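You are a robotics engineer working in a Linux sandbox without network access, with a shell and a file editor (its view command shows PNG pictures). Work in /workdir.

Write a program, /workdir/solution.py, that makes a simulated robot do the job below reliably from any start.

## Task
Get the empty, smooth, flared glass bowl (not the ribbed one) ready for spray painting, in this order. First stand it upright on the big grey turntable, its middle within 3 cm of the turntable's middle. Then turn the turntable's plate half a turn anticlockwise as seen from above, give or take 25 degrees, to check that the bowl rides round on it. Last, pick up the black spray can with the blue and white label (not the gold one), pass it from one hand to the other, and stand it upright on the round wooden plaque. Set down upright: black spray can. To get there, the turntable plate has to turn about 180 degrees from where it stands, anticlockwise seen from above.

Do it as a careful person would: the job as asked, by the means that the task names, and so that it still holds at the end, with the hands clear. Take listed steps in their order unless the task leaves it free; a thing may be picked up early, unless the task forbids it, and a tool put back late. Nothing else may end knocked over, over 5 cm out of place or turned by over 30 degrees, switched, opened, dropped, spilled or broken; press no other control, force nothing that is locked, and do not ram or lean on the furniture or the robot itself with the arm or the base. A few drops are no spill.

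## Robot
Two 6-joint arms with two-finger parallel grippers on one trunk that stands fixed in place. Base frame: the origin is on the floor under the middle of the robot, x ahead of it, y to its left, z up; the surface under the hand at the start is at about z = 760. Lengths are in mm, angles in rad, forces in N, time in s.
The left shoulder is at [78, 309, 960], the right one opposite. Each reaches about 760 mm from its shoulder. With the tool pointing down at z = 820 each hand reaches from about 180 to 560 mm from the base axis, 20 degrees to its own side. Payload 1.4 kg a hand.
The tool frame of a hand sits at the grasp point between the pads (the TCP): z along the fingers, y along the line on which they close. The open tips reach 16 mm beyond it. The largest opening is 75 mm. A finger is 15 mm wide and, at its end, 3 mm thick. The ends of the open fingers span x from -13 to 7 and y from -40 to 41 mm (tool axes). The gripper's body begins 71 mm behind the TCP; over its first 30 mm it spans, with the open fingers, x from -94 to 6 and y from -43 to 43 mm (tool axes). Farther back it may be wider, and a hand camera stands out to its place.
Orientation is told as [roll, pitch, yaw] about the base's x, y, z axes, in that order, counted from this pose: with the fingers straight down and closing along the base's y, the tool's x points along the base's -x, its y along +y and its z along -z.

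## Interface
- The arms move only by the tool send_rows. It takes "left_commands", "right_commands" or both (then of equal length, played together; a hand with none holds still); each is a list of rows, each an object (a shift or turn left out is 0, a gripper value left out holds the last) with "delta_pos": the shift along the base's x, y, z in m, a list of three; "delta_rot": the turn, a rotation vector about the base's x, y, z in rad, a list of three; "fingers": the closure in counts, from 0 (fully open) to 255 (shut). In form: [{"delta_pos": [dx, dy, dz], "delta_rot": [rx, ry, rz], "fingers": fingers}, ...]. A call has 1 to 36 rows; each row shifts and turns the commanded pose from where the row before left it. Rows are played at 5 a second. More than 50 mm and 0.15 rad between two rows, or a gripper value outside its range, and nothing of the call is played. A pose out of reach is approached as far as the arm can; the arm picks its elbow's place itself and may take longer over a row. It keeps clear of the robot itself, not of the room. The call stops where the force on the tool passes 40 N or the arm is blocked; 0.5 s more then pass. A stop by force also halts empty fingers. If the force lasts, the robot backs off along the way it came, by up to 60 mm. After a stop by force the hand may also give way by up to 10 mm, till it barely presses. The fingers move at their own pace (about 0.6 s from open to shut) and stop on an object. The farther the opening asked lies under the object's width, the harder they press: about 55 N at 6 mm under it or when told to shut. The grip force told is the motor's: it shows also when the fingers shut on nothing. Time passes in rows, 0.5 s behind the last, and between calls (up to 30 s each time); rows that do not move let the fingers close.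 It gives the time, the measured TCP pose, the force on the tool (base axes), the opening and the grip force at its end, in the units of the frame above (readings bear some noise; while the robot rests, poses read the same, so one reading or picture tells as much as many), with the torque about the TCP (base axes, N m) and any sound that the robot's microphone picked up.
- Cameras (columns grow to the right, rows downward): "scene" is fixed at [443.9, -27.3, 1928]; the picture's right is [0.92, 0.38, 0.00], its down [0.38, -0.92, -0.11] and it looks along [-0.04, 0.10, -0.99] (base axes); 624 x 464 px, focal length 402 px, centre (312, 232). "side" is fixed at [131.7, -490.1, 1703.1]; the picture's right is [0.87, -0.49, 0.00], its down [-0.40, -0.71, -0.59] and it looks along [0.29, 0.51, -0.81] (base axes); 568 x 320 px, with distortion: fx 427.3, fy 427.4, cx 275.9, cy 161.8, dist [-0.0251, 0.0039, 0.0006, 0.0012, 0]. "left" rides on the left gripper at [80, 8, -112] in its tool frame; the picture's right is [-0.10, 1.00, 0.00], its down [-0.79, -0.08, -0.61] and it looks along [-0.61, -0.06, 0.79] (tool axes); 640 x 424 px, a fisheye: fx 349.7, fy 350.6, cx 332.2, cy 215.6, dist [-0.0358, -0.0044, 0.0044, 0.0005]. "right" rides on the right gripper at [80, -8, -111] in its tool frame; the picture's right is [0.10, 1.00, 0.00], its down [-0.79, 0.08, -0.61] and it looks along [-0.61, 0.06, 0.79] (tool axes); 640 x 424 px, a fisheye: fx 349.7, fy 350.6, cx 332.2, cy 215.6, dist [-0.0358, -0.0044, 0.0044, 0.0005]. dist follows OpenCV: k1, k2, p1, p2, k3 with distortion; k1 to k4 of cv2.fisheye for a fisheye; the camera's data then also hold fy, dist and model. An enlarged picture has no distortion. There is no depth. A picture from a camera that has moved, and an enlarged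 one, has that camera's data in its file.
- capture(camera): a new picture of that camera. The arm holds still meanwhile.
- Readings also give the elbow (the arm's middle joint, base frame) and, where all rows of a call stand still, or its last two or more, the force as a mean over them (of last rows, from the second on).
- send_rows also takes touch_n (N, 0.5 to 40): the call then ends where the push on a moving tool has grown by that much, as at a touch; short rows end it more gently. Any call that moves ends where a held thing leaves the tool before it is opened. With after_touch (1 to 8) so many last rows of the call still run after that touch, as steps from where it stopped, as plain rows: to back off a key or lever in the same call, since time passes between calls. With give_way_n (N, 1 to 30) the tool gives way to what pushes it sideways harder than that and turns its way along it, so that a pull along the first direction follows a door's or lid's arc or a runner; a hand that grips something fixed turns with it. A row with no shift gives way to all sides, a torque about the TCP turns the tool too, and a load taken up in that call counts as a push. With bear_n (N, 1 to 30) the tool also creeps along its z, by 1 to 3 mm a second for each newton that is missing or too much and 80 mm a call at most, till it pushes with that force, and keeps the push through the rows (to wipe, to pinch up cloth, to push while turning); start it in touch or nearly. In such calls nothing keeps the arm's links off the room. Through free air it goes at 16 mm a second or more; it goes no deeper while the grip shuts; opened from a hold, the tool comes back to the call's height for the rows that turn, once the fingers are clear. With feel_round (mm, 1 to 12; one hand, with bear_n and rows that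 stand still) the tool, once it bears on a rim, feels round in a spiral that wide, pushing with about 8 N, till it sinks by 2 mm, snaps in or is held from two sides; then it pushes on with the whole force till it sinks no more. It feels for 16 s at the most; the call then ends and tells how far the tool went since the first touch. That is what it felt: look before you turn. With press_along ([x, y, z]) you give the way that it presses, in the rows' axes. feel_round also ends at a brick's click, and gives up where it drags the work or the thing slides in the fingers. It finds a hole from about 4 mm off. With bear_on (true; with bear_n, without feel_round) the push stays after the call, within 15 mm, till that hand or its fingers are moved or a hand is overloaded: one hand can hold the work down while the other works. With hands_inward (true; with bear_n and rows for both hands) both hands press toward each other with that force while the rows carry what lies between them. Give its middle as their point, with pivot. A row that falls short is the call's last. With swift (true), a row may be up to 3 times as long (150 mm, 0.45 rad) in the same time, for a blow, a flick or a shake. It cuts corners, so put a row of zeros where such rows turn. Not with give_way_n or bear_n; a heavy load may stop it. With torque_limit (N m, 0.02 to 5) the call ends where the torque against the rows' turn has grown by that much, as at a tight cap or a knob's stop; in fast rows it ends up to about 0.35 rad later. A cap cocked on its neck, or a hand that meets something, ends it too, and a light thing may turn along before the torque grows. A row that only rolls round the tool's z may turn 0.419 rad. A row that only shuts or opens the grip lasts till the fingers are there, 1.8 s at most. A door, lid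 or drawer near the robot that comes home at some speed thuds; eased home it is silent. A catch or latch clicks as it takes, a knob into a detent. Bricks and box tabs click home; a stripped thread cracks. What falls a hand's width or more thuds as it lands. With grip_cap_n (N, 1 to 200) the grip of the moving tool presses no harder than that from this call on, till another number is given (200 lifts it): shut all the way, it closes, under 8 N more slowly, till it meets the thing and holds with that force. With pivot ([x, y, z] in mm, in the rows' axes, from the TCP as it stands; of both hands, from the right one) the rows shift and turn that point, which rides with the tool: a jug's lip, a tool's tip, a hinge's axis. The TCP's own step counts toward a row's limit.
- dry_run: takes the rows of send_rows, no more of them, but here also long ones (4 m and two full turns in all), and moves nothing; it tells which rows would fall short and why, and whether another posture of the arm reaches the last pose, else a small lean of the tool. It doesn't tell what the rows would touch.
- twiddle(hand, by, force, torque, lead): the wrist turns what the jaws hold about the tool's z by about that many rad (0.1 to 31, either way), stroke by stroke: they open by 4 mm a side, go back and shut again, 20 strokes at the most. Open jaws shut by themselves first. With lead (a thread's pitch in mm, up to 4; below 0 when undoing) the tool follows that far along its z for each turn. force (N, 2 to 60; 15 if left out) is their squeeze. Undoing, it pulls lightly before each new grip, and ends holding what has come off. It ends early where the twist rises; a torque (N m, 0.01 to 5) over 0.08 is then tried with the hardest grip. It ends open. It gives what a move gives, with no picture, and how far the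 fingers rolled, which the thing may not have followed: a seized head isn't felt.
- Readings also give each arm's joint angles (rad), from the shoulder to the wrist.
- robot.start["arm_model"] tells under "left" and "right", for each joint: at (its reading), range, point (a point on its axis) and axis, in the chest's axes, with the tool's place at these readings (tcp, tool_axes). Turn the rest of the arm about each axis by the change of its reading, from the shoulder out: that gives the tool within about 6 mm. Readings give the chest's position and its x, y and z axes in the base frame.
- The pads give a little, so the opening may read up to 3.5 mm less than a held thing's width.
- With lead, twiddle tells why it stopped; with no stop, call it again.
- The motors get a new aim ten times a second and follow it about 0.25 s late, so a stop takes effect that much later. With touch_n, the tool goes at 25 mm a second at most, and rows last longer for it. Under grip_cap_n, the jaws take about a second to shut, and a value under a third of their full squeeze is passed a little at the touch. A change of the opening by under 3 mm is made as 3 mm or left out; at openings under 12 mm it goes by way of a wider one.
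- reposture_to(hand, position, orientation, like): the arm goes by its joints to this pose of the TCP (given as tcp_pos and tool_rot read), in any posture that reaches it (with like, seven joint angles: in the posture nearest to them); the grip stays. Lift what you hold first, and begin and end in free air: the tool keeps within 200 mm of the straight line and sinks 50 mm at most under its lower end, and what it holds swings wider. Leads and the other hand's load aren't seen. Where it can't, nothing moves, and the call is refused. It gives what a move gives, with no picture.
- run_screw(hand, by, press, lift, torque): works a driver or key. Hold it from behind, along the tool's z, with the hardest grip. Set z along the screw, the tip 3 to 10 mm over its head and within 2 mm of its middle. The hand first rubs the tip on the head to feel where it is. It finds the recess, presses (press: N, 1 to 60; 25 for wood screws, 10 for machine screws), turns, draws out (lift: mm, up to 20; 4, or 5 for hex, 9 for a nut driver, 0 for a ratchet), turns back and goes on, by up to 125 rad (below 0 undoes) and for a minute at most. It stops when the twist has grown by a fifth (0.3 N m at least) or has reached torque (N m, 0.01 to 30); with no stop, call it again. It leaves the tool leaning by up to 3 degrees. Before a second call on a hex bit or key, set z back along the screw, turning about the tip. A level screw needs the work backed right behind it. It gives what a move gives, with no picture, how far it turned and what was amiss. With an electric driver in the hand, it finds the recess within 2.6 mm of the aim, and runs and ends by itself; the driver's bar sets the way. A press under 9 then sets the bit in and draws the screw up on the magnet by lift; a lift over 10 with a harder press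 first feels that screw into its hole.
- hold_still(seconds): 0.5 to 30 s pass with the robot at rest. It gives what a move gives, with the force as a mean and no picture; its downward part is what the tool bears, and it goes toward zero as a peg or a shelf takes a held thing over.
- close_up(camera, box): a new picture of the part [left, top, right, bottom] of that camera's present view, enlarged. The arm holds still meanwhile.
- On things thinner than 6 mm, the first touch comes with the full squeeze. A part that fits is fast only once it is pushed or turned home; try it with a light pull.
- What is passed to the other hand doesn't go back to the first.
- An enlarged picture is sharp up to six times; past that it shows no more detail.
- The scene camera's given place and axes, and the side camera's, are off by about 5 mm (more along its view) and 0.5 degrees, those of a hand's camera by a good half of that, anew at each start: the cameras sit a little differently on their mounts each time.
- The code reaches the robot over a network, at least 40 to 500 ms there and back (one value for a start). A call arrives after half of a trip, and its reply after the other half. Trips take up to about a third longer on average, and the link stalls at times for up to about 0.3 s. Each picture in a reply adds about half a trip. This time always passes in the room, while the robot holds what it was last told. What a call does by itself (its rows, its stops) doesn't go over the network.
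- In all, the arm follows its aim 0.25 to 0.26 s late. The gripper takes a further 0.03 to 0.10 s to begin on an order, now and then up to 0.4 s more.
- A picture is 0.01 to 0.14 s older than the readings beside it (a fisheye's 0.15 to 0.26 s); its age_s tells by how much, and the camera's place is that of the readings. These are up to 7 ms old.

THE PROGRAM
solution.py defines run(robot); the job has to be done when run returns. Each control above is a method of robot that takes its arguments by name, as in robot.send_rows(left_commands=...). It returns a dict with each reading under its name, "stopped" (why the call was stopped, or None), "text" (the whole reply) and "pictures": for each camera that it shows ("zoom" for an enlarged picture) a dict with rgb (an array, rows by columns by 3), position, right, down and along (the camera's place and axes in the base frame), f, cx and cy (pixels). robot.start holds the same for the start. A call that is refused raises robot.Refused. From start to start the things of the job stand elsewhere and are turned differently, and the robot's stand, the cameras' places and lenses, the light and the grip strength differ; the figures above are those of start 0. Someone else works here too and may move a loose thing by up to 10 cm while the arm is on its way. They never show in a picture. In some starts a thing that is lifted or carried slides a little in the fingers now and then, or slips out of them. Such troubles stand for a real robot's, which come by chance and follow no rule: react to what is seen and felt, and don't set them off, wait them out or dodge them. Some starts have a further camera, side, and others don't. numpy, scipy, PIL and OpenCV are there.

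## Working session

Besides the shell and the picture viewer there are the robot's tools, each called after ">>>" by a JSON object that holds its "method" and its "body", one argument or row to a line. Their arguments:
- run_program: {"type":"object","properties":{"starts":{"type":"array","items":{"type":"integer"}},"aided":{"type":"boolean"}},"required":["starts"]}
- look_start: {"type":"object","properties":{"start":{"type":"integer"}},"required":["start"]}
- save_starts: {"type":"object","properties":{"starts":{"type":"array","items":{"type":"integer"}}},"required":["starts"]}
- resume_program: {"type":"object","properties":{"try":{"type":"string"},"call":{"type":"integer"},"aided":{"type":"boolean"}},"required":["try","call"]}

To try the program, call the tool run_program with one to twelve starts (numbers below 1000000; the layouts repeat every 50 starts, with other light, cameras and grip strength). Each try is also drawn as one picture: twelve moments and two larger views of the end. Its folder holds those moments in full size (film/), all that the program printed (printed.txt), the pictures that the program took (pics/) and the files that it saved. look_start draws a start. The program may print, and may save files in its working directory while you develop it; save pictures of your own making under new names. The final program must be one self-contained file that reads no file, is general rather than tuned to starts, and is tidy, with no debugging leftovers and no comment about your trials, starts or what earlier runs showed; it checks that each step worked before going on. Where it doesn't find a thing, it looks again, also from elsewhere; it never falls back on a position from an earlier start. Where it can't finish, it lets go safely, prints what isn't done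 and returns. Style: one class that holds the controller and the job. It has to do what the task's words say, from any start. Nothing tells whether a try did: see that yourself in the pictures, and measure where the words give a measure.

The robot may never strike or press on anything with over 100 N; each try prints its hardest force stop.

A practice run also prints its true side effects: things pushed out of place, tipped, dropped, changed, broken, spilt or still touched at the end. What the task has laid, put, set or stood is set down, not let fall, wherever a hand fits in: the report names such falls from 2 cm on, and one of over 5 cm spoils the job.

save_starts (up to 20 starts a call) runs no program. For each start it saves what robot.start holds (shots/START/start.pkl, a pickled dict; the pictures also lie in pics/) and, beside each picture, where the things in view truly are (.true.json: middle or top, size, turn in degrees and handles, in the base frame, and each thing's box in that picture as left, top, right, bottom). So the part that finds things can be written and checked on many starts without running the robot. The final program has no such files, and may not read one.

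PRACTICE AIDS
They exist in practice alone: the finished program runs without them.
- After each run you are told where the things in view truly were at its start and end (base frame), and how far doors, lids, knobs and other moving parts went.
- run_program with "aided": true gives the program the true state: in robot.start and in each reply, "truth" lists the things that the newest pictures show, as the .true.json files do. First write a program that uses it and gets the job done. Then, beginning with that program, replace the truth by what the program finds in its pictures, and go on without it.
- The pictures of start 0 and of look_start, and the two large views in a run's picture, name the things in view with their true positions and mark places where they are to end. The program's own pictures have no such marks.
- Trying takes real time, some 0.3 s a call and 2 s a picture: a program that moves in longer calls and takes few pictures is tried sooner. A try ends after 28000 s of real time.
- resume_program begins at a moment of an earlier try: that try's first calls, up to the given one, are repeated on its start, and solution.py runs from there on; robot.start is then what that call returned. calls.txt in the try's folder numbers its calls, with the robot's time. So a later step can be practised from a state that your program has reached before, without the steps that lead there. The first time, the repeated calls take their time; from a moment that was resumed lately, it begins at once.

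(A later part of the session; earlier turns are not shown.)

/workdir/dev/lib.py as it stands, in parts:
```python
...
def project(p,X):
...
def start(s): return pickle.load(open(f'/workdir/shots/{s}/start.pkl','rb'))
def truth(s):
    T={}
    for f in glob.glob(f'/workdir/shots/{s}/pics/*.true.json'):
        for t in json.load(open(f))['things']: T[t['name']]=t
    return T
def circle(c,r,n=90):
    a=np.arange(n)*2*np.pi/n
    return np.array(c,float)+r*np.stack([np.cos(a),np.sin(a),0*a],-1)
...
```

```bash
cd /workdir; cat dev/src/30_vision.py dev/src/40_scene.py
```

```text
    # ------------------------------------------------------------------ pictures

    @staticmethod
    def picture(raw, camera=None):
        """A picture with its camera's pose (x to the right, y down, z along the view)."""
        if camera is None:
            camera = np.eye(4)
            camera[:3] = np.array([raw["right"], raw["down"], raw["along"], raw["position"]]).T
            camera[:3, :3] = Rotation.from_matrix(camera[:3, :3]).as_matrix()
        return {**raw, "camera": camera, "eye": camera[:3, 3]}

    @staticmethod
    def project(pic, points):
        x, y, z = np.moveaxis((points - pic["eye"]) @ pic["camera"][:3, :3], -1, 0)
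        if pic.get("model") == "fisheye":
            r = np.hypot(x, y) + 1e-9
            angle = np.minimum(np.arctan2(r, z), 1.45)
            k = angle * np.polyval(np.r_[pic["dist"][::-1], 1], angle * angle) / r
        else:
            k = 1 / np.maximum(z, 1.0)
        return vec(pic["cx"] + pic["f"] * k * x, pic["cy"] + pic.get("fy", pic["f"]) * k * y)

    @staticmethod
    def sample(image, pixels, outside=0.0):
        """An image's values at pixel places."""
        flat = (pixels - 0.5).astype(np.float32).reshape(-1, 2)
        padded = np.resize(flat, (len(flat) // 1024 + 1, 1024, 2))
        values = cv2.remap(image, padded, None, cv2.INTER_LINEAR, borderValue=(outside,) * 4)
        return values.reshape((-1,) + image.shape[2:])[:len(flat)].reshape(pixels.shape[:-1] + image.shape[2:])

    @staticmethod
    def edges(rgb, hidden=None):
        """Thin edges, weak and strong alike, as unit vectors of twice their direction."""
        r, g, b = np.moveaxis(cv2.GaussianBlur(rgb.astype(np.float32), (0, 0), 1.0), -1, 0)
        channels = np.dstack([22 * np.sqrt((r + g + b) / 3 + 8), 1.2 * (r - b), 1.2 * g - 0.6 * (r + b)])
        gx, gy = (cv2.Sobel(channels, cv2.CV_32F, i, 1 - i) / 8 for i in (1, 0))
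        c, s = (gx * gx - gy * gy).sum(-1), 2 * (gx * gy).sum(-1)
        energy, angle = np.hypot(c, s) + 1e-6, np.arctan2(s, c) / 2
        v, u = np.indices(energy.shape, dtype=np.float32)
        ahead, behind = (cv2.remap(energy, u + k * np.cos(angle), v + k * np.sin(angle), cv2.INTER_LINEAR,
                                   borderMode=cv2.BORDER_REPLICATE) for k in (1, -1))
        weight = ((energy >= ahead) & (energy > behind)) / (energy + max(1.0, 6 * np.percentile(energy, 40)))
        if hidden is not None:
            weight[hidden] = 0
        return np.dstack([weight * c, weight * s]).astype(np.float32)

    # An outline has a row for each point: its place, its tangent and a sideways offset in the view.

    @staticmethod
    def ring(radius, height, count, offset=0.0):
        turns = np.arange(count) * 2 * pi / count
        c, s = np.cos(turns), np.sin(turns)
        return vec(radius * c, radius * s, height, -s, c, 0, offset)

    @staticmethod
    def polyline(corners, spacing):
        parts = []
        for a, b in zip(np.array(corners, float), np.array(corners[1:], float)):
            count = int(norm(b - a) / spacing) + 1
            shares = (np.arange(count)[:, None] + 0.5) / count
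            parts.append(np.c_[a + shares * (b - a), np.tile(np.r_[unit(b - a), 0], (count, 1))])
        return np.vstack(parts)

    def outline(self, name, T, eye):
        """The edges that a thing at the pose T shows to an eye."""
        eye = carry(inv(T), [eye])[0]

        def facing(ring, least=0.0):
            return ring[(unit(ring[:, :3] * [1, 1, 0]) * unit(eye - ring[:, :3])).sum(-1) > least]

        if name == "plate":
            parts = [self.ring(PLATE_R - 0.5, 0, 110), facing(self.ring(PLATE_R + 1, -9, 110), 0.15)]
        elif name == "plaque":
            parts = [self.ring(PLAQUE_R - 8, 12, 50), facing(self.ring(PLAQUE_R, 3, 60), -0.45)]
        elif name in ("bowl", "ribbed"):
            size = (BOWL_R, BOWL_H) if name == "bowl" else (RIBBED_R, RIBBED_H)
            parts = [self.ring(*size, 100, offset) for offset in (-1.5, 1.5)]
        else:
            parts = [facing(self.ring(CAN_R, height, 50), 0.08) for height in (2, CAN_LABEL)]
            view = eye - CAN_SHOULDER * UP
            sine = min(CAN_R / norm(view), 0.99)
            ball = self.ring(CAN_R * np.sqrt(1 - sine ** 2), CAN_R * sine, 50)
            ball = self.moved(ball, tool(CAN_SHOULDER * UP, np.arctan2(view[1], view[0]), np.arccos(-unit(view)[2]), 0))
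            parts.append(ball[(ball[:, 2] > CAN_SHOULDER) & (ball[:, 2] < CAN_SHOULDER + 26)])
            if norm(eye[:2]) > CAN_R + 2:
                for turn in np.arctan2(eye[1], eye[0]) + np.array([-1, 1]) * np.arccos(CAN_R / norm(eye[:2])):
                    side = CAN_R * vec(np.cos(turn), np.sin(turn), 0)
                    parts.append(self.polyline([side + 5 * UP, side + CAN_SHOULDER * UP], 5))
            corners = np.array([(HEAD_X[i], HEAD_Y * j, 0) for i, j in ((0, -1), (1, -1), (1, 1), (0, 1), (0, -1))])
            for a, b in zip(corners, corners[1:]):
                seen = np.cross(b - a, UP) @ (eye - a) > 0
                for height, shown in ((CAN_H - 1, eye[2] > CAN_H or seen), (HEAD_FOOT, eye[2] < HEAD_FOOT or seen)):
                    edge = self.polyline([a + height * UP, b + height * UP], 3)
                    passing = norm(np.cross(unit(edge[:, :3] - eye), view), axis=-1)
                    parts.append(edge[shown & ((passing > CAN_R) | (eye[2] > CAN_SHOULDER))])
        return self.moved(np.vstack(parts), T)

    @staticmethod
    def moved(outline, T):
        return np.c_[carry(T, outline[:, :3]), outline[:, 3:6] @ T[:3, :3].T, outline[:, 6]]

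    def drawn(self, pic, outline, pivot, twists):
        """Pixels, normals and pixels per mm of an outline that is moved about a pivot by each twist."""
        T = pose(pivot + twists[:, :3], twists[:, 3:])
        points = carry(T, outline[:, :3] - pivot)
        pixels = self.project(pic, points)
        tangent = self.project(pic, carry(T, outline[:, :3] + outline[:, 3:6] - pivot)) - pixels
        normal = unit(tangent)[..., ::-1] * [1, -1]
        pixels += normal * (outline[:, 6] * pic["f"] / norm(points - pic["eye"], axis=-1))[..., None]
        return pixels, normal, norm(tangent, axis=-1)

    def agreement(self, field, pixels, normal):
        """How well the edges at these pixels run across the normals, and how strong they are."""
        c, s = np.moveaxis(self.sample(field, pixels), -1, 0)
        nx, ny = np.moveaxis(normal, -1, 0)
        return c * (nx * nx - ny * ny) + 2 * s * nx * ny, np.hypot(c, s)

    def align(self, pic, outline, pivot, spread, seeds=1500):
        """Lays an outline on a picture's edges by a twist about a pivot, of this prior covariance.

        Returns the twist, its information matrix, and for each point whether it found an edge
        (nan where it is out of sight)."""
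        root = np.linalg.cholesky(spread)
        spacing = np.median(norm(np.diff(outline[:, :3], axis=0), axis=1))
        weight = np.minimum(self.drawn(pic, outline, pivot, np.zeros((1, 6)))[2][0] * spacing / 12, 1)
        every = max(1, len(outline) // 130)
        z = self.rng.normal(size=(seeds, 6))
        pixels, normal, _ = self.drawn(pic, outline[::every], pivot, z @ root.T)
        broad = self.agreement(10 * cv2.GaussianBlur(pic["edges"], (0, 0), 4), pixels, normal)[0]
        z = np.vstack([z[np.argsort(0.25 * (z * z).sum(1) - every * broad @ weight[::every])[:6]], np.zeros(6)])
        fine = 1.75 * cv2.GaussianBlur(pic["edges"], (0, 0), 0.7)
        for reach in (6, 5, 4, 4, 3, 3, 2.5, 2, 2, 1.5, 1.5, 1.2, 1.2):
            offsets, step = np.linspace(-2.5 * reach, 2.5 * reach, int(5 * reach) + 3, retstep=True)
            pixels, normal, _ = self.drawn(pic, outline, pivot, z @ root.T)
            across, strength = self.agreement(fine, pixels[:, :, None] + offsets[:, None] * normal[:, :, None],
                                              normal[:, :, None])
            response = 4 * np.maximum(across - 0.75 * strength, 0) * np.exp(-0.5 * (offsets / reach) ** 2) * step
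            total = response.sum(-1)
            trust = total / (total + 0.3) * weight / reach ** 2
            slopes = np.stack([((self.drawn(pic, outline, pivot, z @ root.T + 0.01 * column)[0] - pixels)
                                * normal).sum(-1) / 0.01 for column in root.T], -1)
            information = np.einsum("mni,mn,mnj->mij", slopes, trust, slopes)
            pull = np.einsum("mni,mn->mi", slopes, trust * (response @ offsets) / (total + 1e-6)) - z
            z = z + np.linalg.solve(information + np.eye(6), pull[..., None])[..., 0]
        found = np.minimum(total / 0.9, 1)
        best = np.argmax(found @ weight - 0.5 * (z * z).sum(1))
        shown = self.sample((~pic["hidden"]).astype(np.float32), pixels[best]) > 0.9
        return z[best] @ root.T, inv(root).T @ information[best] @ inv(root), np.where(shown, found[best], np.nan)

    @staticmethod
    def support(found):
        """The share of an outline's visible points that lie on edges; 0 when too few are visible."""
        shown = ~np.isnan(found)
        return float(found[shown].mean()) if shown.sum() >= max(12, 0.15 * len(found)) else 0.0

    # ------------------------------------------------------------------ the hand cameras

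    def fit_mount(self, hand, raw):
        """Finds how a hand's camera sits on its mount from the open fingers in its picture."""
        pic = self.picture(raw, inv(self.reading(hand)) @ self.picture(raw)["camera"])
        pic["edges"], pic["hidden"] = self.edges(raw["rgb"]), np.zeros(raw["rgb"].shape[:2], bool)
        finger = np.array([(-33, 37.5, -24), (-15, 37.5, 1), (-2, 37.5, 15), (6, 40, 15), (6, 45, -10), (6, 61, -48)])
        outline = np.vstack([self.polyline(finger * [1, side, 1], 2.5) for side in (1, -1)])
        twist, _, found = self.align(pic, outline, pic["eye"], np.diag([2.0] * 3 + [0.004] * 3) ** 2, 300)
        self.mount[hand] = nudge(pic["camera"], -twist * (self.support(found) > 0.4))

    def hand_picture(self, hand):
        """A new picture from a hand's camera, with the hand's own gripper masked."""
        self.pause(hand, 1)
        T = self.where(hand)
        pic = self.picture(self.robot.capture(camera=hand)["pictures"][hand], T @ self.mount[hand])
        g = self.gap(hand) / 2
        finger = np.array([(6, g, 16), (-6, g, 16), (6, g + 3, 16), (6, g + 10, -20), (6, g + 26, -50),
                           (6, g + 26, -70), (6, g, -70), (-50, g, -40), (-97, g, -55), (-97, g + 26, -60)])
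        palm = list(itertools.product((8, -97), (-48, 0, 48), (-62, -90)))
        own = np.zeros(pic["rgb"].shape[:2], np.uint8)
        for part in (finger, finger * [1, -1, 1], palm):
            cv2.fillConvexPoly(own, cv2.convexHull(self.project(pic, carry(T, part)).astype(np.int32)), 1)
        grey = pic["rgb"].mean(-1)
        dark = (cv2.dilate(own, np.ones((13, 13))) > 0) & (grey < 1.6 * np.median(grey[own > 0]) + 25)
        lens = norm(np.moveaxis(np.indices(grey.shape), 0, -1) - [pic["cy"], pic["cx"]], axis=-1) > 340
        pic["hidden"] = (cv2.dilate((own | dark).astype(np.uint8), np.ones((7, 7))) > 0) | lens
        pic["edges"] = self.edges(pic["rgb"], pic["hidden"])
        pic["tool"] = T
        return pic

    def sight(self, hand, focus=None, pic=None):
        """Corrects a hand's pose by the things that its camera shows, and most by the focus.

        Returns how well the focus, or else everything, was found where it is thought to be."""
        pic = pic or self.hand_picture(hand)
        T, read = pic["tool"], self.reading(hand)
        carried = [load[0] for load in self.held.values() if load]
        names = [name for name in WORK if name in self.things and (name == focus or name not in carried)]
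        parts = {name: self.outline(name, self.things[name], pic["eye"]) for name in names}
        spread = self.error(hand, read, True)[1] + np.diag([3.0] * 3 + [0.008] * 3) ** 2
        twist, information, found = self.align(pic, np.vstack(list(parts.values())), T[:3, 3], 1.5 * spread)
        noise = inv(information + np.diag([0.02] * 3 + [5.0] * 3) ** 2)
        better = nudge(T, -twist)
        if focus:
            pic = self.picture(pic, better @ self.mount[hand])
            loose = inv(inv(noise) + inv(spread)) + np.diag([5.0] * 3 + [0.012] * 3) ** 2
            twist, information, found = self.align(pic, self.outline(focus, self.things[focus], pic["eye"]),
                                                   better[:3, 3], loose, 300)
            noise = inv(information + inv(noise + np.diag([5.0] * 3 + [0.012] * 3) ** 2))
            better = nudge(better, -twist)
        change = between(T, better)
        support = self.support(found) * (change @ np.linalg.solve(spread + noise, change) < 30)
        if support > 0.3:
            noise += np.diag([0.7 if focus else 2.0] * 3 + [0.005] * 3) ** 2
            self.sightings[hand].append((self.joints(hand, read), between(read, better), noise))
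        return support

    def sight_load(self, hand, pic=None):
        """Measures how the held thing sits in the hand. Returns how well it was found."""
        pic = pic or self.hand_picture(hand)
        T, (name, before) = pic["tool"], self.held[hand]
        axes = np.kron(np.eye(2), T[:3, :3])
        play = [7, 2.5, 7, 0.04, 0.08, 0.04] if name == "can" else [6, 5, 6, 0.09, 0.09, 0.09]
        seat = before
        for spread in (play, [2.0] * 3 + [0.02] * 3):
            twist, _, found = self.align(pic, self.outline(name, T @ seat, pic["eye"]), T[:3, 3],
                                         axes @ np.diag(spread) ** 2 @ axes.T)
            seat = inv(T) @ nudge(T, twist) @ seat
        support = self.support(found)
        if support > 0.3:
            self.held[hand] = (name, seat @ spin((name == "bowl") * wrap(heading_of(T @ before) - heading_of(T @ seat))))
        return support

    def look_at(self, hand, places, unlike=None):
        """Takes a hand to a roomy pose from which its camera has a good view of these places."""
        joints = self.rng.uniform([-1.6, -0.5, 0.8, -0.5, -1.0, -1.7], [1.6, 1.1, 2.6, 1.4, 1.0, 1.7], (8000, 6))
        T = self.chain(hand, joints)[0]
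        camera = T @ self.mount[hand]
        x, y, z = np.moveaxis(carry(inv(camera), places), -1, 0)
        shown = (z > 120) & (np.abs(x) < 0.7 * z) & (y < -0.08 * z) & (y > -0.5 * z)
        sights = unit(places - camera[:, None, :3, 3])
        worth = shown * np.clip(-sights[..., 2], 0, 0.75) * np.minimum(400 / norm(vec(x, y, z), axis=-1), 1.2)
        other = OTHER[hand]
        for middle, radius in zip(*self.balls(other, self.where(other), self.gap(other))):
            ahead = np.maximum(((places - middle) * sights).sum(-1, keepdims=True), 0)
            worth *= np.where(norm(places - ahead * sights - middle, axis=-1) > radius + 15, 1, 0.7)
        worth = worth.sum(-1)
        if unlike is not None:
            worth *= np.minimum(norm(joints - self.joints(hand, unlike), axis=1) / 1.2, 1)
        best = np.argsort(-worth)[:400]
        best = best[(self.room(hand, T[best]) > 50) & (worth[best] > 0)]
        if not len(best):
            raise Setback(f"the {hand} hand finds no place to look from")
        self.travel(hand, T[best[0]], want=45)

    def calibrate(self, hand):
        """Lets a hand look over the table from two postures, to learn its joints' offsets."""
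        marks = np.array([self.things[name][:3, 3] for name in WORK if name in self.things])
        for unlike in (False, True):
            self.look_at(hand, marks, self.where(hand) if unlike else None)
            self.sight(hand)
    # ------------------------------------------------------------------ the scene camera

    def scene_picture(self, raw=None, without_can=False):
        """A picture of the scene camera, whole or enlarged, with the robot and perhaps the can masked."""
        pic = self.picture(raw or self.robot.capture(camera="scene")["pictures"]["scene"])
        robot = np.zeros(pic["rgb"].shape[:2], np.uint8)
        corners = self.slab + SLAB_HALF * np.array(list(itertools.product((-1, 1), repeat=3)))
        cv2.fillConvexPoly(robot, cv2.convexHull(self.project(pic, corners).astype(np.int32)), 1)
        balls = [(vec(0, 0, np.arange(880, 1500, 30)), np.full(21, 35))]
        balls += [self.balls(hand, self.where(hand), self.gap(hand)) for hand in SIDE]
        if without_can and "can" in self.things:
            holders = [hand for hand, load in self.held.items() if load and load[0] == "can"]
            can = self.load_pose(holders[0]) if holders else self.things["can"]
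            balls.append((carry(can, vec(0, 0, np.arange(0, 201, 20))), np.full(11, CAN_R - 5)))
        for middles, radii in balls:
            sizes = (radii + 10) * pic["f"] / np.maximum((middles - pic["eye"]) @ pic["along"], 100)
            for (u, v), size in zip(self.project(pic, middles), sizes):
                cv2.circle(robot, (int(u), int(v)), int(size), 1, -1)
        pic["hidden"] = robot > 0
        pic["edges"] = self.edges(pic["rgb"], pic["hidden"])
        return pic

    def close_up(self, middle, radius, without_can=False):
        """An enlarged scene picture of a ball of space, or None where that is out of view."""
        whole = self.picture(self.robot.start["pictures"]["scene"])
        centre, size = self.project(whole, middle), whole["rgb"].shape[1::-1]
        half = max(radius * whole["f"] / ((middle - whole["eye"]) @ whole["along"]), 36)
        low, high = np.maximum(centre - half, 0), np.minimum(centre + half, size)
        if (high - low).min() < 20:
            return None
        box = [int(value) for value in (*low, *high)]
        return self.scene_picture(self.robot.close_up(camera="scene", box=box)["pictures"]["zoom"], without_can)

    def ring_places(self, pic, name):
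        """The likeliest places of a round thing in a whole scene picture, the best first."""
        radius, height, foot = {"plate": (PLATE_R, PLATE_TOP, PLATE_TOP), "plaque": (PLAQUE_R - 1, TABLE + 4, TABLE),
                                "bowl": (BOWL_R, TABLE + BOWL_H, TABLE),
                                "ribbed": (RIBBED_R, TABLE + RIBBED_H, TABLE)}[name]
        grid = vec(*np.meshgrid(np.arange(-20, 1100, 2.0), np.arange(-850, 850, 2.0)), height)
        pixels = self.project(pic, grid)
        rgb = self.sample(pic["rgb"], pixels)
        shown = self.sample((~pic["hidden"]).astype(np.float32), pixels) > 0.9
        field = self.edges(rgb, cv2.dilate((~shown).astype(np.uint8), np.ones((5, 5))) > 0)
        dx, dy = np.meshgrid(*[np.arange(-140, 141, 2.0)] * 2)
        r, turn = np.hypot(dx, dy), np.arctan2(dy, dx)

        def mean(image, kernel):
            return cv2.filter2D(image.astype(np.float32), -1, kernel.astype(np.float32), borderType=cv2.BORDER_CONSTANT)

        band = np.exp(-0.5 * ((r - radius) / 3) ** 2) / (pi * radius)
        score = mean(field[..., 0], band * np.cos(2 * turn)) + mean(field[..., 1], band * np.sin(2 * turn))
        score /= np.maximum(mean(shown, band / band.sum()), 0.6)
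        inner = (r < 0.8 * radius) / (r < 0.8 * radius).sum()
        seen = np.maximum(mean(shown, inner), 0.2)
        colour = rgb.astype(np.float32)
        tint = (colour[..., 0] - colour[..., 2]) / (colour.mean(-1) + 10)
        tint -= np.median(tint[shown & (grid[..., 0] > 450)])
        dark = colour.mean(-1) < 0.5 * np.median(colour.mean(-1)[shown & (grid[..., 0] > 450)])
        if name == "plaque":
            score *= np.clip(mean(tint * shown, inner) / seen / 0.1, 0, 1)
        elif name == "ribbed":
            score *= np.clip(0.5 + 5 * mean(dark * shown, inner) / seen, 0, 1)
        else:
            score *= np.clip(1 - 4 * mean((dark | (tint > 0.15)) * shown, inner) / seen, 0, 1)
        return [(value, pose([*grid[i, j, :2], foot])) for value, i, j in self.peaks(score, 21)]

    @staticmethod
    def peaks(score, width, count=3):
        places = np.argwhere((score == maximum_filter(score, width)) & (score > 0))
        return sorted(((float(score[tuple(place)]), *place) for place in places), reverse=True)[:count]

    def can_looks(self, pic, T):
        """How much a picture looks like the black can at each of the poses T: a black top on a light label."""
        if "black" not in pic:
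            colour = cv2.GaussianBlur(pic["rgb"].astype(np.float32), (0, 0), 0.8)
            grey = colour.mean(-1) / np.percentile(colour.mean(-1)[~pic["hidden"]], 70)
            warm = (colour[..., 0] - colour[..., 2]) / (colour.mean(-1) + 20)
            warm -= np.median(warm[(grey > 0.9) & ~pic["hidden"]])
            black = np.clip((0.68 - grey) / 0.15, 0, 1) * np.clip((0.3 - np.abs(warm)) / 0.1, 0, 1)
            pic["black"] = np.where(pic["hidden"], 0.4, black).astype(np.float32)
        view = unit(pic["eye"] - T[..., :3, 3] - CAN_SHOULDER * T[..., :3, 2])
        slant = (view * T[..., :3, 2]).sum(-1, keepdims=True)
        side = unit(np.cross(T[..., :3, 2], view))
        upward, front = np.cross(view, side), np.cross(side, T[..., :3, 2])
        turns = np.linspace(-1, 1, 7)[:, None]

        def blackness(height, radius, first, second, span):
            points = (T[..., :3, 3] + height * T[..., :3, 2])[..., None, :] + radius * (
                np.cos(span * turns) * first[..., None, :] + np.sin(span * turns) * side[..., None, :])
            return self.sample(pic["black"], self.project(pic, points + second[..., None, :]), 0.4).mean(-1)

        top = (blackness(CAN_SHOULDER + 4, 26, upward, 0 * view, 1.5) + blackness(CAN_H - 8, 11, upward, 0 * view, 2.7)
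               + blackness(CAN_SHOULDER + 8, 28, front, 0 * view, 1.2)) / 3
        around = (blackness(CAN_SHOULDER, 44, side, 0 * view, 0) + blackness(CAN_SHOULDER, 44, -side, 0 * view, 0)
                  + blackness(CAN_H, 42, upward, 0 * view, 1.5) + blackness(110, CAN_R, front, 0 * view, 1.0)
                  + blackness(30, CAN_R + 4 * np.abs(slant[..., None, :]), front, 0 * view, 1.0)) / 5
        return top - around

    def can_places(self, pic):
        """The likeliest places of the upright can in a whole scene picture, the best first."""
        grid = pose(vec(*np.meshgrid(np.arange(180, 950, 6.0), np.arange(-650, 650, 6.0)), TABLE))
        return [(value, grid[i, j]) for value, i, j in self.peaks(self.can_looks(pic, grid), 13)]
```

```bash
cd /workdir; ls runs | tail -20; cat dev/lib.py | head -80; cat dev/hook.py; cat dev/replay.py; cat dev/t17b.py; cat dev/ed.py
```

```text
010_start2
011_start0
011_start1
011_start3
011_start4
011_start5
011_start6
011_start7
011_start8
012_start5
013_start5
014_start1
015_start10
015_start11
015_start12
015_start13
015_start16
015_start4
015_start5
015_start9
import numpy as np, cv2, json, pickle, glob
from scipy.spatial.transform import Rotation as Rot
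DOWN=np.diag([-1.,1.,-1.])
SIDE={'left':1.,'right':-1.}
def tool_R(rpy): return Rot.from_euler('xyz',rpy).as_matrix()@DOWN
def rpy_of(R): return Rot.from_matrix(R@DOWN).as_euler('xyz')
def rv(v): return Rot.from_rotvec(v).as_matrix()
def unit(v): v=np.asarray(v,float); return v/np.linalg.norm(v,axis=-1,keepdims=True)
L1,L2A,L2B,L3,L4,OFF=264.,245.,60.,73.8,166.4,44.1
L2=np.hypot(L2A,L2B); A2=np.arctan2(L2B,L2A)
LO=np.array([-2.583,-1.536,0.035,-1.536,-1.536,-2.059]); HI=np.array([2.583,2.059,3.054,1.536,1.536,2.059])
def canon(hand,q):
    s=SIDE[hand]
    return np.array([-s*q[0],q[1],q[3],q[4],s*(q[5]-np.pi/2),-s*q[6]])
def uncanon(hand,c):
    s=SIDE[hand]
    return [-s*c[0],c[1],0.,c[2],c[3],s*c[4]+np.pi/2,-s*c[5]]
def fk(hand,c):
    c=np.asarray(c,float); y,a,b,w,t,r=np.moveaxis(c,-1,0)
    e=np.stack([np.cos(y),np.sin(y),0*y],-1); n=np.stack([-np.sin(y),np.cos(y),0*y],-1); up=np.array([0,0,1.])
    D=lambda an: np.sin(an)[...,None]*e+np.cos(an)[...,None]*up
    sh=np.array([60,300*SIDE[hand],960.])+20*e
    el=sh+L1*D(a); wr=el+L2*D(a+b-A2); d=D(a+b+w); C=wr+L3*d
    z=np.cos(t)[...,None]*d+np.sin(t)[...,None]*n
    x0=D(a+b+w+np.pi/2); y0=np.cross(z,x0)
    x=np.cos(r)[...,None]*x0+np.sin(r)[...,None]*y0
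    R=np.stack([x,np.cross(z,x),z],-1)
    return C+L4*z+OFF*x,R,(sh,el,wr,C,x0,n)
def ik(hand,p,R):
    p=np.asarray(p,float); x=R[...,0]; z=R[...,2]
    C=p-L4*z-OFF*x-np.array([60,300*SIDE[hand],960.])
    y=np.arctan2(C[...,1],C[...,0]); cy,sy=np.cos(y),np.sin(y)
    t=np.arcsin(np.clip(-sy*z[...,0]+cy*z[...,1],-1,1))
    pit=np.arctan2(cy*z[...,0]+sy*z[...,1],z[...,2])%(2*np.pi)
    u=np.hypot(C[...,0],C[...,1])-20-L3*np.sin(pit); v=C[...,2]-L3*np.cos(pit)
    d=np.hypot(u,v); k=(d*d-L1*L1-L2*L2)/(2*L1*L2); g=np.arccos(np.clip(k,-1,1))
    a=np.arctan2(u,v)-np.arctan2(L2*np.sin(g),L1+L2*np.cos(g)); b=g+A2
    x0=np.stack([np.cos(pit)*cy,np.cos(pit)*sy,-np.sin(pit)],-1); y0=np.cross(z,x0)
    r=np.arctan2((x*y0).sum(-1),(x*x0).sum(-1))
    c=np.stack([y,a,b,pit-a-b,t,r],-1)
    m=np.minimum(c-LO,HI-c).min(-1)
    return c,np.minimum(m,(L1+L2-d)/100)
def project(p,X):
    d=np.asarray(X,float)-p['position']; x,y,z=d@p['right'],d@p['down'],d@p['along']
    fy=p.get('fy',p['f'])
    if p.get('model')=='fisheye':
        r=np.hypot(x,y)+1e-9; th=np.arctan2(r,z); k=p['dist']; t2=th*th
        s=th*(1+t2*(k[0]+t2*(k[1]+t2*(k[2]+t2*k[3]))))/r; x,y=x*s,y*s
    else:
        x,y=x/z,y/z
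        if 'dist' in p:
            k1,k2,p1,p2,k3=p['dist']; r2=x*x+y*y; s=1+r2*(k1+r2*(k2+r2*k3))
            x,y=x*s+2*p1*x*y+p2*(r2+2*x*x),y*s+p1*(r2+2*y*y)+2*p2*x*y
    return np.stack([p['cx']+p['f']*x,p['cy']+fy*y],-1)
def rays(p,uv):
    uv=np.asarray(uv,float); K=np.array([[p['f'],0,p['cx']],[0,p.get('fy',p['f']),p['cy']],[0,0,1]])
    a=uv.reshape(-1,1,2)
    if p.get('model')=='fisheye': n=cv2.fisheye.undistortPoints(a,K,np.array(p['dist'],float))
    else: n=cv2.undistortPoints(a,K,np.array(p.get('dist',[0,0,0,0,0]),float))
    n=n.reshape(uv.shape)
    return unit(n[...,:1]*p['right']+n[...,1:]*p['down']+p['along'])
def on_plane(p,uv,z):
    d=rays(p,uv); return p['position']+d*((z-p['position'][2])/d[...,2])[...,None]
def load_pic(f):
    p=json.load(open(f[:-4]+'.json'))
    for k in ('position','right','down','along'): p[k]=np.array(p[k])
    p['rgb']=cv2.imread(f)[:,:,::-1].copy(); return p
def start(s): return pickle.load(open(f'/workdir/shots/{s}/start.pkl','rb'))
def truth(s):
    T={}
    for f in glob.glob(f'/workdir/shots/{s}/pics/*.true.json'):
        for t in json.load(open(f))['things']: T[t['name']]=t
    return T
def circle(c,r,n=90):
    a=np.arange(n)*2*np.pi/n
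    return np.array(c,float)+r*np.stack([np.cos(a),np.sin(a),0*a],-1)
def dots(im,pic,X,col=(255,0,0),sc=1,rad=1):
    X=np.asarray(X,float).reshape(-1,3)
    X=X[unit(X-pic['position'])@pic['along']>0.2]
    for u,v in project(pic,X):
import pickle, traceback, builtins
np.set_printoptions(precision=1,suppress=True,linewidth=220)
NM={'plate':'turntable plate','plaque':'round wooden plaque','bowl':'flared bowl','can':'black spray paint can'}
def tw(t): return f'{t[:3]} {np.degrees(t[3:])}'
class Spy:
    def __init__(s,r): s.r=r; s.start=r.start; s.Refused=r.Refused; s.n=0; s.truth={}; s.last=None
    def __getattr__(s,k):
        f=getattr(s.r,k)
        def g(**kw):
            s.n+=1; o=f(**kw); s.last=o
            if o.get('pictures') and o.get('truth'): s.fresh={t['name']:t for t in o['truth']}; s.truth.update(s.fresh)
            return o
        return g
class Dev(Job):
    def __init__(s,r):
        super().__init__(Spy(r)); s.out=open('log.txt','w'); s.last_align=None; globals()['print']=s.say; s.dump=[]
    def say(s,*a): s.log('SAY',*a); builtins.print(str(a[0])[:150],*a[1:])
    def log(s,*a): builtins.print(f'#{s.robot.n} t{s.now["time_s"]:.0f}',*a,file=s.out,flush=True)
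    def tr(s,name,T):
        t=s.robot.truth.get(NM.get(name))
        if not t: return ''
        h={'bowl':47,'can':113.5,'plaque':6,'plate':-4}[name]
        return f'| vs true {carry(T,[(0,0,h)])[0]-t["centre"]} tilt {np.degrees(lean(T)):.1f}/{t.get("tilt")} z{t.get("foot_top_z",[0])[0]}'+(f' dyaw {np.degrees(wrap(heading_of(T)-radians(t["yaw"]))):.0f}' if name=='can' else '')
    def send(s,hand,targets,fingers=None,**kw):
        before=s.reading(hand); r=None; aim=getattr(s,'aim',None); s.aim=None
        try: super().send(hand,targets,fingers)
        except Setback as e: r=str(e); raise
        finally:
            o=s.now; q=s.joints(hand,s.reading(hand)); lead=s.joints(hand,targets[-1])-q; k=s.sag(hand,q,1.0)/FRICTION
            if len(targets)>1 or r or norm(between(before,s.reading(hand))[:3])>1.5:
                s.log(f'  {hand[0]} {len(targets)}r',f'f{fingers}' if fingers is not None else '','at',s.reading(hand)[:3,3].round(),'miss '+tw(between(aim,s.reading(hand))) if aim is not None else 'moved '+tw(between(before,s.reading(hand))),f'B{s.burden[hand]:.1f}/{(lead/FRICTION)@k/(k@k):.1f}','F',np.array(o[hand+'_force']).round(),'w',o[hand+'_grip_width'],r or '',{k:v for k,v in o.items() if not k.startswith(('left_','right_','chest','left joints','right joints')) and k not in('time_s','text','pictures','stopped','truth')} or '')
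    def drive(s,hand,targets,burden=None):
        s.aim=targets[-1]; super().drive(hand,targets,burden)
    def align(s,pic,outline,pivot,spread,seeds=1500):
        r=super().align(pic,outline,pivot,spread,seeds); s.aligns=getattr(s,'aligns',[])[-3:]+[(pic,outline,pivot,r)]; return r
    def draw(s,tag,k):
        im=None
        for pic,outline,pivot,(t,_,found) in s.aligns[-k:]:
            if im is None:
                im=(255*(pic['rgb']/255.)**0.8).astype(np.uint8); im[pic['hidden']]//=2
                for u,v in s.drawn(pic,outline,pivot,np.zeros((1,6)))[0][0]:
                    if abs(u)+abs(v)<4000: cv2.circle(im,(int(u),int(v)),1,(0,90,255),-1)
            for (u,v),f in zip(s.drawn(pic,outline,pivot,t[None])[0][0],found):
                if abs(u)+abs(v)<4000: cv2.circle(im,(int(u),int(v)),1,(0,200,0) if f>0.5 else (255,0,0),-1)
        cv2.putText(im,f'{s.robot.n} {tag}',(5,18),0,0.6,(255,0,255),2); cv2.imwrite(f'v{s.robot.n:03d}.jpg',im[:,:,::-1])
    def hand_picture(s,hand):
        pic=super().hand_picture(hand)
        s.dump.append((s.robot.n,hand,{k:v for k,v in s.now.items() if k not in('pictures','text')},{k:v for k,v in pic.items() if k not in('rgb','edges','hidden')},dict(s.things),dict(s.held),dict(s.mount),{h:list(v) for h,v in s.sightings.items()},dict(s.robot.truth)))
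        return pic
    def sight(s,hand,focus=None,**kw):
        T=s.where(hand); r=super().sight(hand,focus,**kw)
        s.log(f'SIGHT {hand} {focus} sup {r:.2f} change',tw(between(T,s.where(hand))),'err',tw(s.error(hand,s.reading(hand))),s.tr(focus,s.things[focus]) if focus else ''); s.draw(f'{hand} {focus} {r:.2f}',2 if focus else 1); return r
    def sight_load(s,hand,**kw):
        n,a=s.held[hand]; r=super().sight_load(hand,**kw); T=s.where(hand)
        s.log(f'LOAD {hand} {n} sup {r:.2f} change',tw(between(T@a,T@s.held[hand][1])),s.tr(n,T@s.held[hand][1])); s.draw(f'{hand} load {r:.2f}',2); return r
    def inspect(s,name,T):
        r=super().inspect(name,T); s.log(f'INSPECT {name} sup {r[0]:.2f} at',r[1][:3,3],s.tr(name,r[1])); return r
    def steps_left(s):
        r=super().steps_left(); s.log(f'TURN {np.degrees(s.turned):.1f} true',s.robot.truth.get('turntable plate',{}).get('now'),'left',len(r)); return r
def traced(name):
    def f(s,*a,**k):
        s.log(name.upper(),*[x if isinstance(x,str) else (f'{x[:3,3]}z{x[:3,2]*10}' if getattr(x,'shape',0)==(4,4) else '') for x in a]); return getattr(Job,name)(s,*a,**k)
    setattr(Dev,name,f)
for n in 'take lift bring set_down let_go survey place_bowl turn_plate move_can deliver calibrate'.split():
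    if hasattr(Job,n): traced(n)
def run(robot):
    j=Dev(robot)
    try: j.run()
    except Exception: j.log(traceback.format_exc()); builtins.print(traceback.format_exc()[-300:])
    pickle.dump(j.dump,open('dump.pkl','wb'))
import sys,glob,pickle,numpy as np,time
exec(''.join(open(f).read() for f in sorted(glob.glob('/workdir/dev/src/*.py'))))
np.set_printoptions(precision=1,suppress=True,linewidth=200)
class R: pass
def state(run,n):
    D=pickle.load(open(f'/workdir/runs/{run}/dump.pkl','rb'))
    d=[d for d in D if d[0]<=n][-1]
    _,hand,now,pic,things,held,mount,sightings,truth=d
    r=R(); r.start=now; j=Job(r); j.things=dict(things); j.held=dict(held); j.mount=mount; j.sightings=sightings
    return j,hand,pic,truth
from t17 import *
import cv2
for s in map(int,sys.argv[1:]):
    j=setup(s); j.overview=j.picture(j.robot.start['pictures']['scene']); j.overview['rgb']=np.full_like(j.overview['rgb'],200)
    t0=time.time(); c,h,g,e=j.plan_move('bowl',j.things['plate'][None]); out=f'{s} bowl {c:.1f} {h} {time.time()-t0:.1f}s'
    j.things['bowl']=j.things['plate'].copy(); t0=time.time()
    try:
        h,a,m,b=j.plan_pass(); out+=f' | can {h} {j.plan_cost:.1f} {desc(a)} -> {desc(b)} at {m[:2,3]} {time.time()-t0:.1f}s'
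    except Setback as e: out+=' | '+str(e)
    print(out,flush=True)
def sub(f,a,b):
    f='/workdir/dev/src/'+f
    s=open(f).read(); assert s.count(a)==1,(f,a,s.count(a)); open(f,'w').write(s.replace(a,b))
def method(f,name,new):
    """replace a whole method (with its decorator) by new text"""
    import re
    f='/workdir/dev/src/'+f; s=open(f).read()
    m=re.search(r'(    @staticmethod\n)?    def '+name+r'\(.*?\n(?=\n    (def|@|#)|\n\ndef |\n*\Z)',s,re.S); assert m,(f,name)
    open(f,'w').write(s[:m.start()]+new.lstrip('\n')+s[m.end():])
```

```bash
cd /workdir; ls shots/5 shots/5/pics; python3 - <<'E'
import json,glob
for n in range(40):
    f=glob.glob(f'shots/{n}/pics/*scene*.true.json')
    t=json.load(open(f[0]))
    if n==5: print(json.dumps(t)[:3000])
E
```

```text
shots/5:
pics
start.pkl

shots/5/pics:
000_left.json
000_left.png
000_left.true.json
000_right.json
000_right.png
000_right.true.json
000_scene.json
000_scene.png
000_scene.true.json
000_side.json
000_side.png
000_side.true.json
{"time_s": 0.0, "things": [{"name": "flared bowl", "centre": [726.0, -56.0, 807.0], "size": [180.0, 180.0, 94.0], "yaw": 149.0, "tilt": 0, "foot_top_z": [760.0, 854.0], "box": [297, 326, 384, 416]}, {"name": "turntable", "top": [556.0, -191.0, 786.0], "size": [220.0, 220.0], "yaw": -135.0}, {"name": "turntable plate", "centre": [556.0, -191.0, 782.0], "moves": "turns", "axis": [0.0, 0.0, 1.0], "pivot": [556.0, -191.0, 777.0], "now": 0.0, "shut_open": [0.0, 360.0], "box": [197, 272, 303, 380]}, {"name": "black spray paint can", "centre": [551.0, 271.0, 873.0], "size": [66.0, 66.0, 228.0], "yaw": 36.0, "tilt": 0, "foot_top_z": [760.0, 987.0], "box": [411, 197, 467, 243]}, {"name": "round wooden plaque", "centre": [343.0, -47.0, 766.0], "size": [120.0, 120.0, 12.0], "yaw":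 117.0, "tilt": 0, "foot_top_z": [760.0, 772.0], "box": [239, 190, 290, 240]}, {"name": "black can trigger", "centre": [526.0, 253.0, 960.0], "moves": "turns", "axis": [0.59, -0.81, 0.0], "pivot": [534.0, 259.0, 970.0], "now": -0.0, "shut_open": [0.0, 17.0], "box": [429, 204, 437, 210]}, {"name": "sanding block", "centre": [255.0, -375.0, 775.0], "size": [110.0, 62.0, 30.0], "yaw": -60.0, "tilt": 0, "foot_top_z": [760.0, 790.0], "box": [95, 219, 147, 273]}, {"name": "outlet switch", "centre": [397.0, -412.0, 798.0], "moves": "turns", "axis": [0.71, -0.71, 0.0], "pivot": [397.0, -411.0, 797.0], "now": 14.0, "shut_open": [-14.0, 14.0], "box": [119, 303, 137, 315]}, {"name": "art brush", "centre": [233.0, -445.0, 764.0], "size": [225.0, 9.0, 10.0], "yaw": -47.0, "tilt": 0, "foot_top_z": [760.0, 769.0], "box": [72, 209, 112, 299]}, {"name": "glue gun plug", "centre": [453.0, -467.0, 801.0], "size": [34.0, 36.0, 42.0], "yaw": -135.0, "tilt": 0, "foot_top_z": [780.0, 822.0], "box": [103, 334, 129, 354]}, {"name": "art brush", "centre": [209.0, -470.0, 764.0], "size": [225.0, 9.0, 10.0], "yaw": -43.0, "tilt": 0, "foot_top_z": [760.0, 769.0], "box": [62, 216, 91, 295]}]}
```

```bash
cd /workdir/dev; cat > t20.py <<'E'
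from lib import *
import sys
ims=[]
for s in map(int,sys.argv[1:]):
    p=start(s)['pictures']['scene']
    T=truth(s)
    X,Y=np.meshgrid(np.arange(1000,-200,-4.),np.arange(800,-800,-4.),indexing='ij')
    uv=project(p,np.stack([X,Y,0*X+760],-1)).astype(np.float32)
    im=cv2.remap(p['rgb'],uv,None,cv2.INTER_LINEAR)
    def px(x,y): return int((800-y)/4),int((1000-x)/4)
    for x in range(0,1000,200):
        for y in range(-600,601,200): cv2.circle(im,px(x,y),1,(255,0,0),-1)
    cv2.putText(im,f"{s} {T['turntable']['yaw']} {T['turntable']['top'][:2]}",(3,14),0,0.45,(255,0,255),1)
    ims.append(im)
while len(ims)%4: ims.append(0*ims[0])
cv2.imwrite('../tmp/m.png',np.vstack([np.hstack(ims[i:i+4]) for i in range(0,len(ims),4)])[:,:,::-1])
E
python3 t20.py 0 1 2 3 4 5 6 7 8 9 10 11 12 13 14 15
```

```text
(no output)
```

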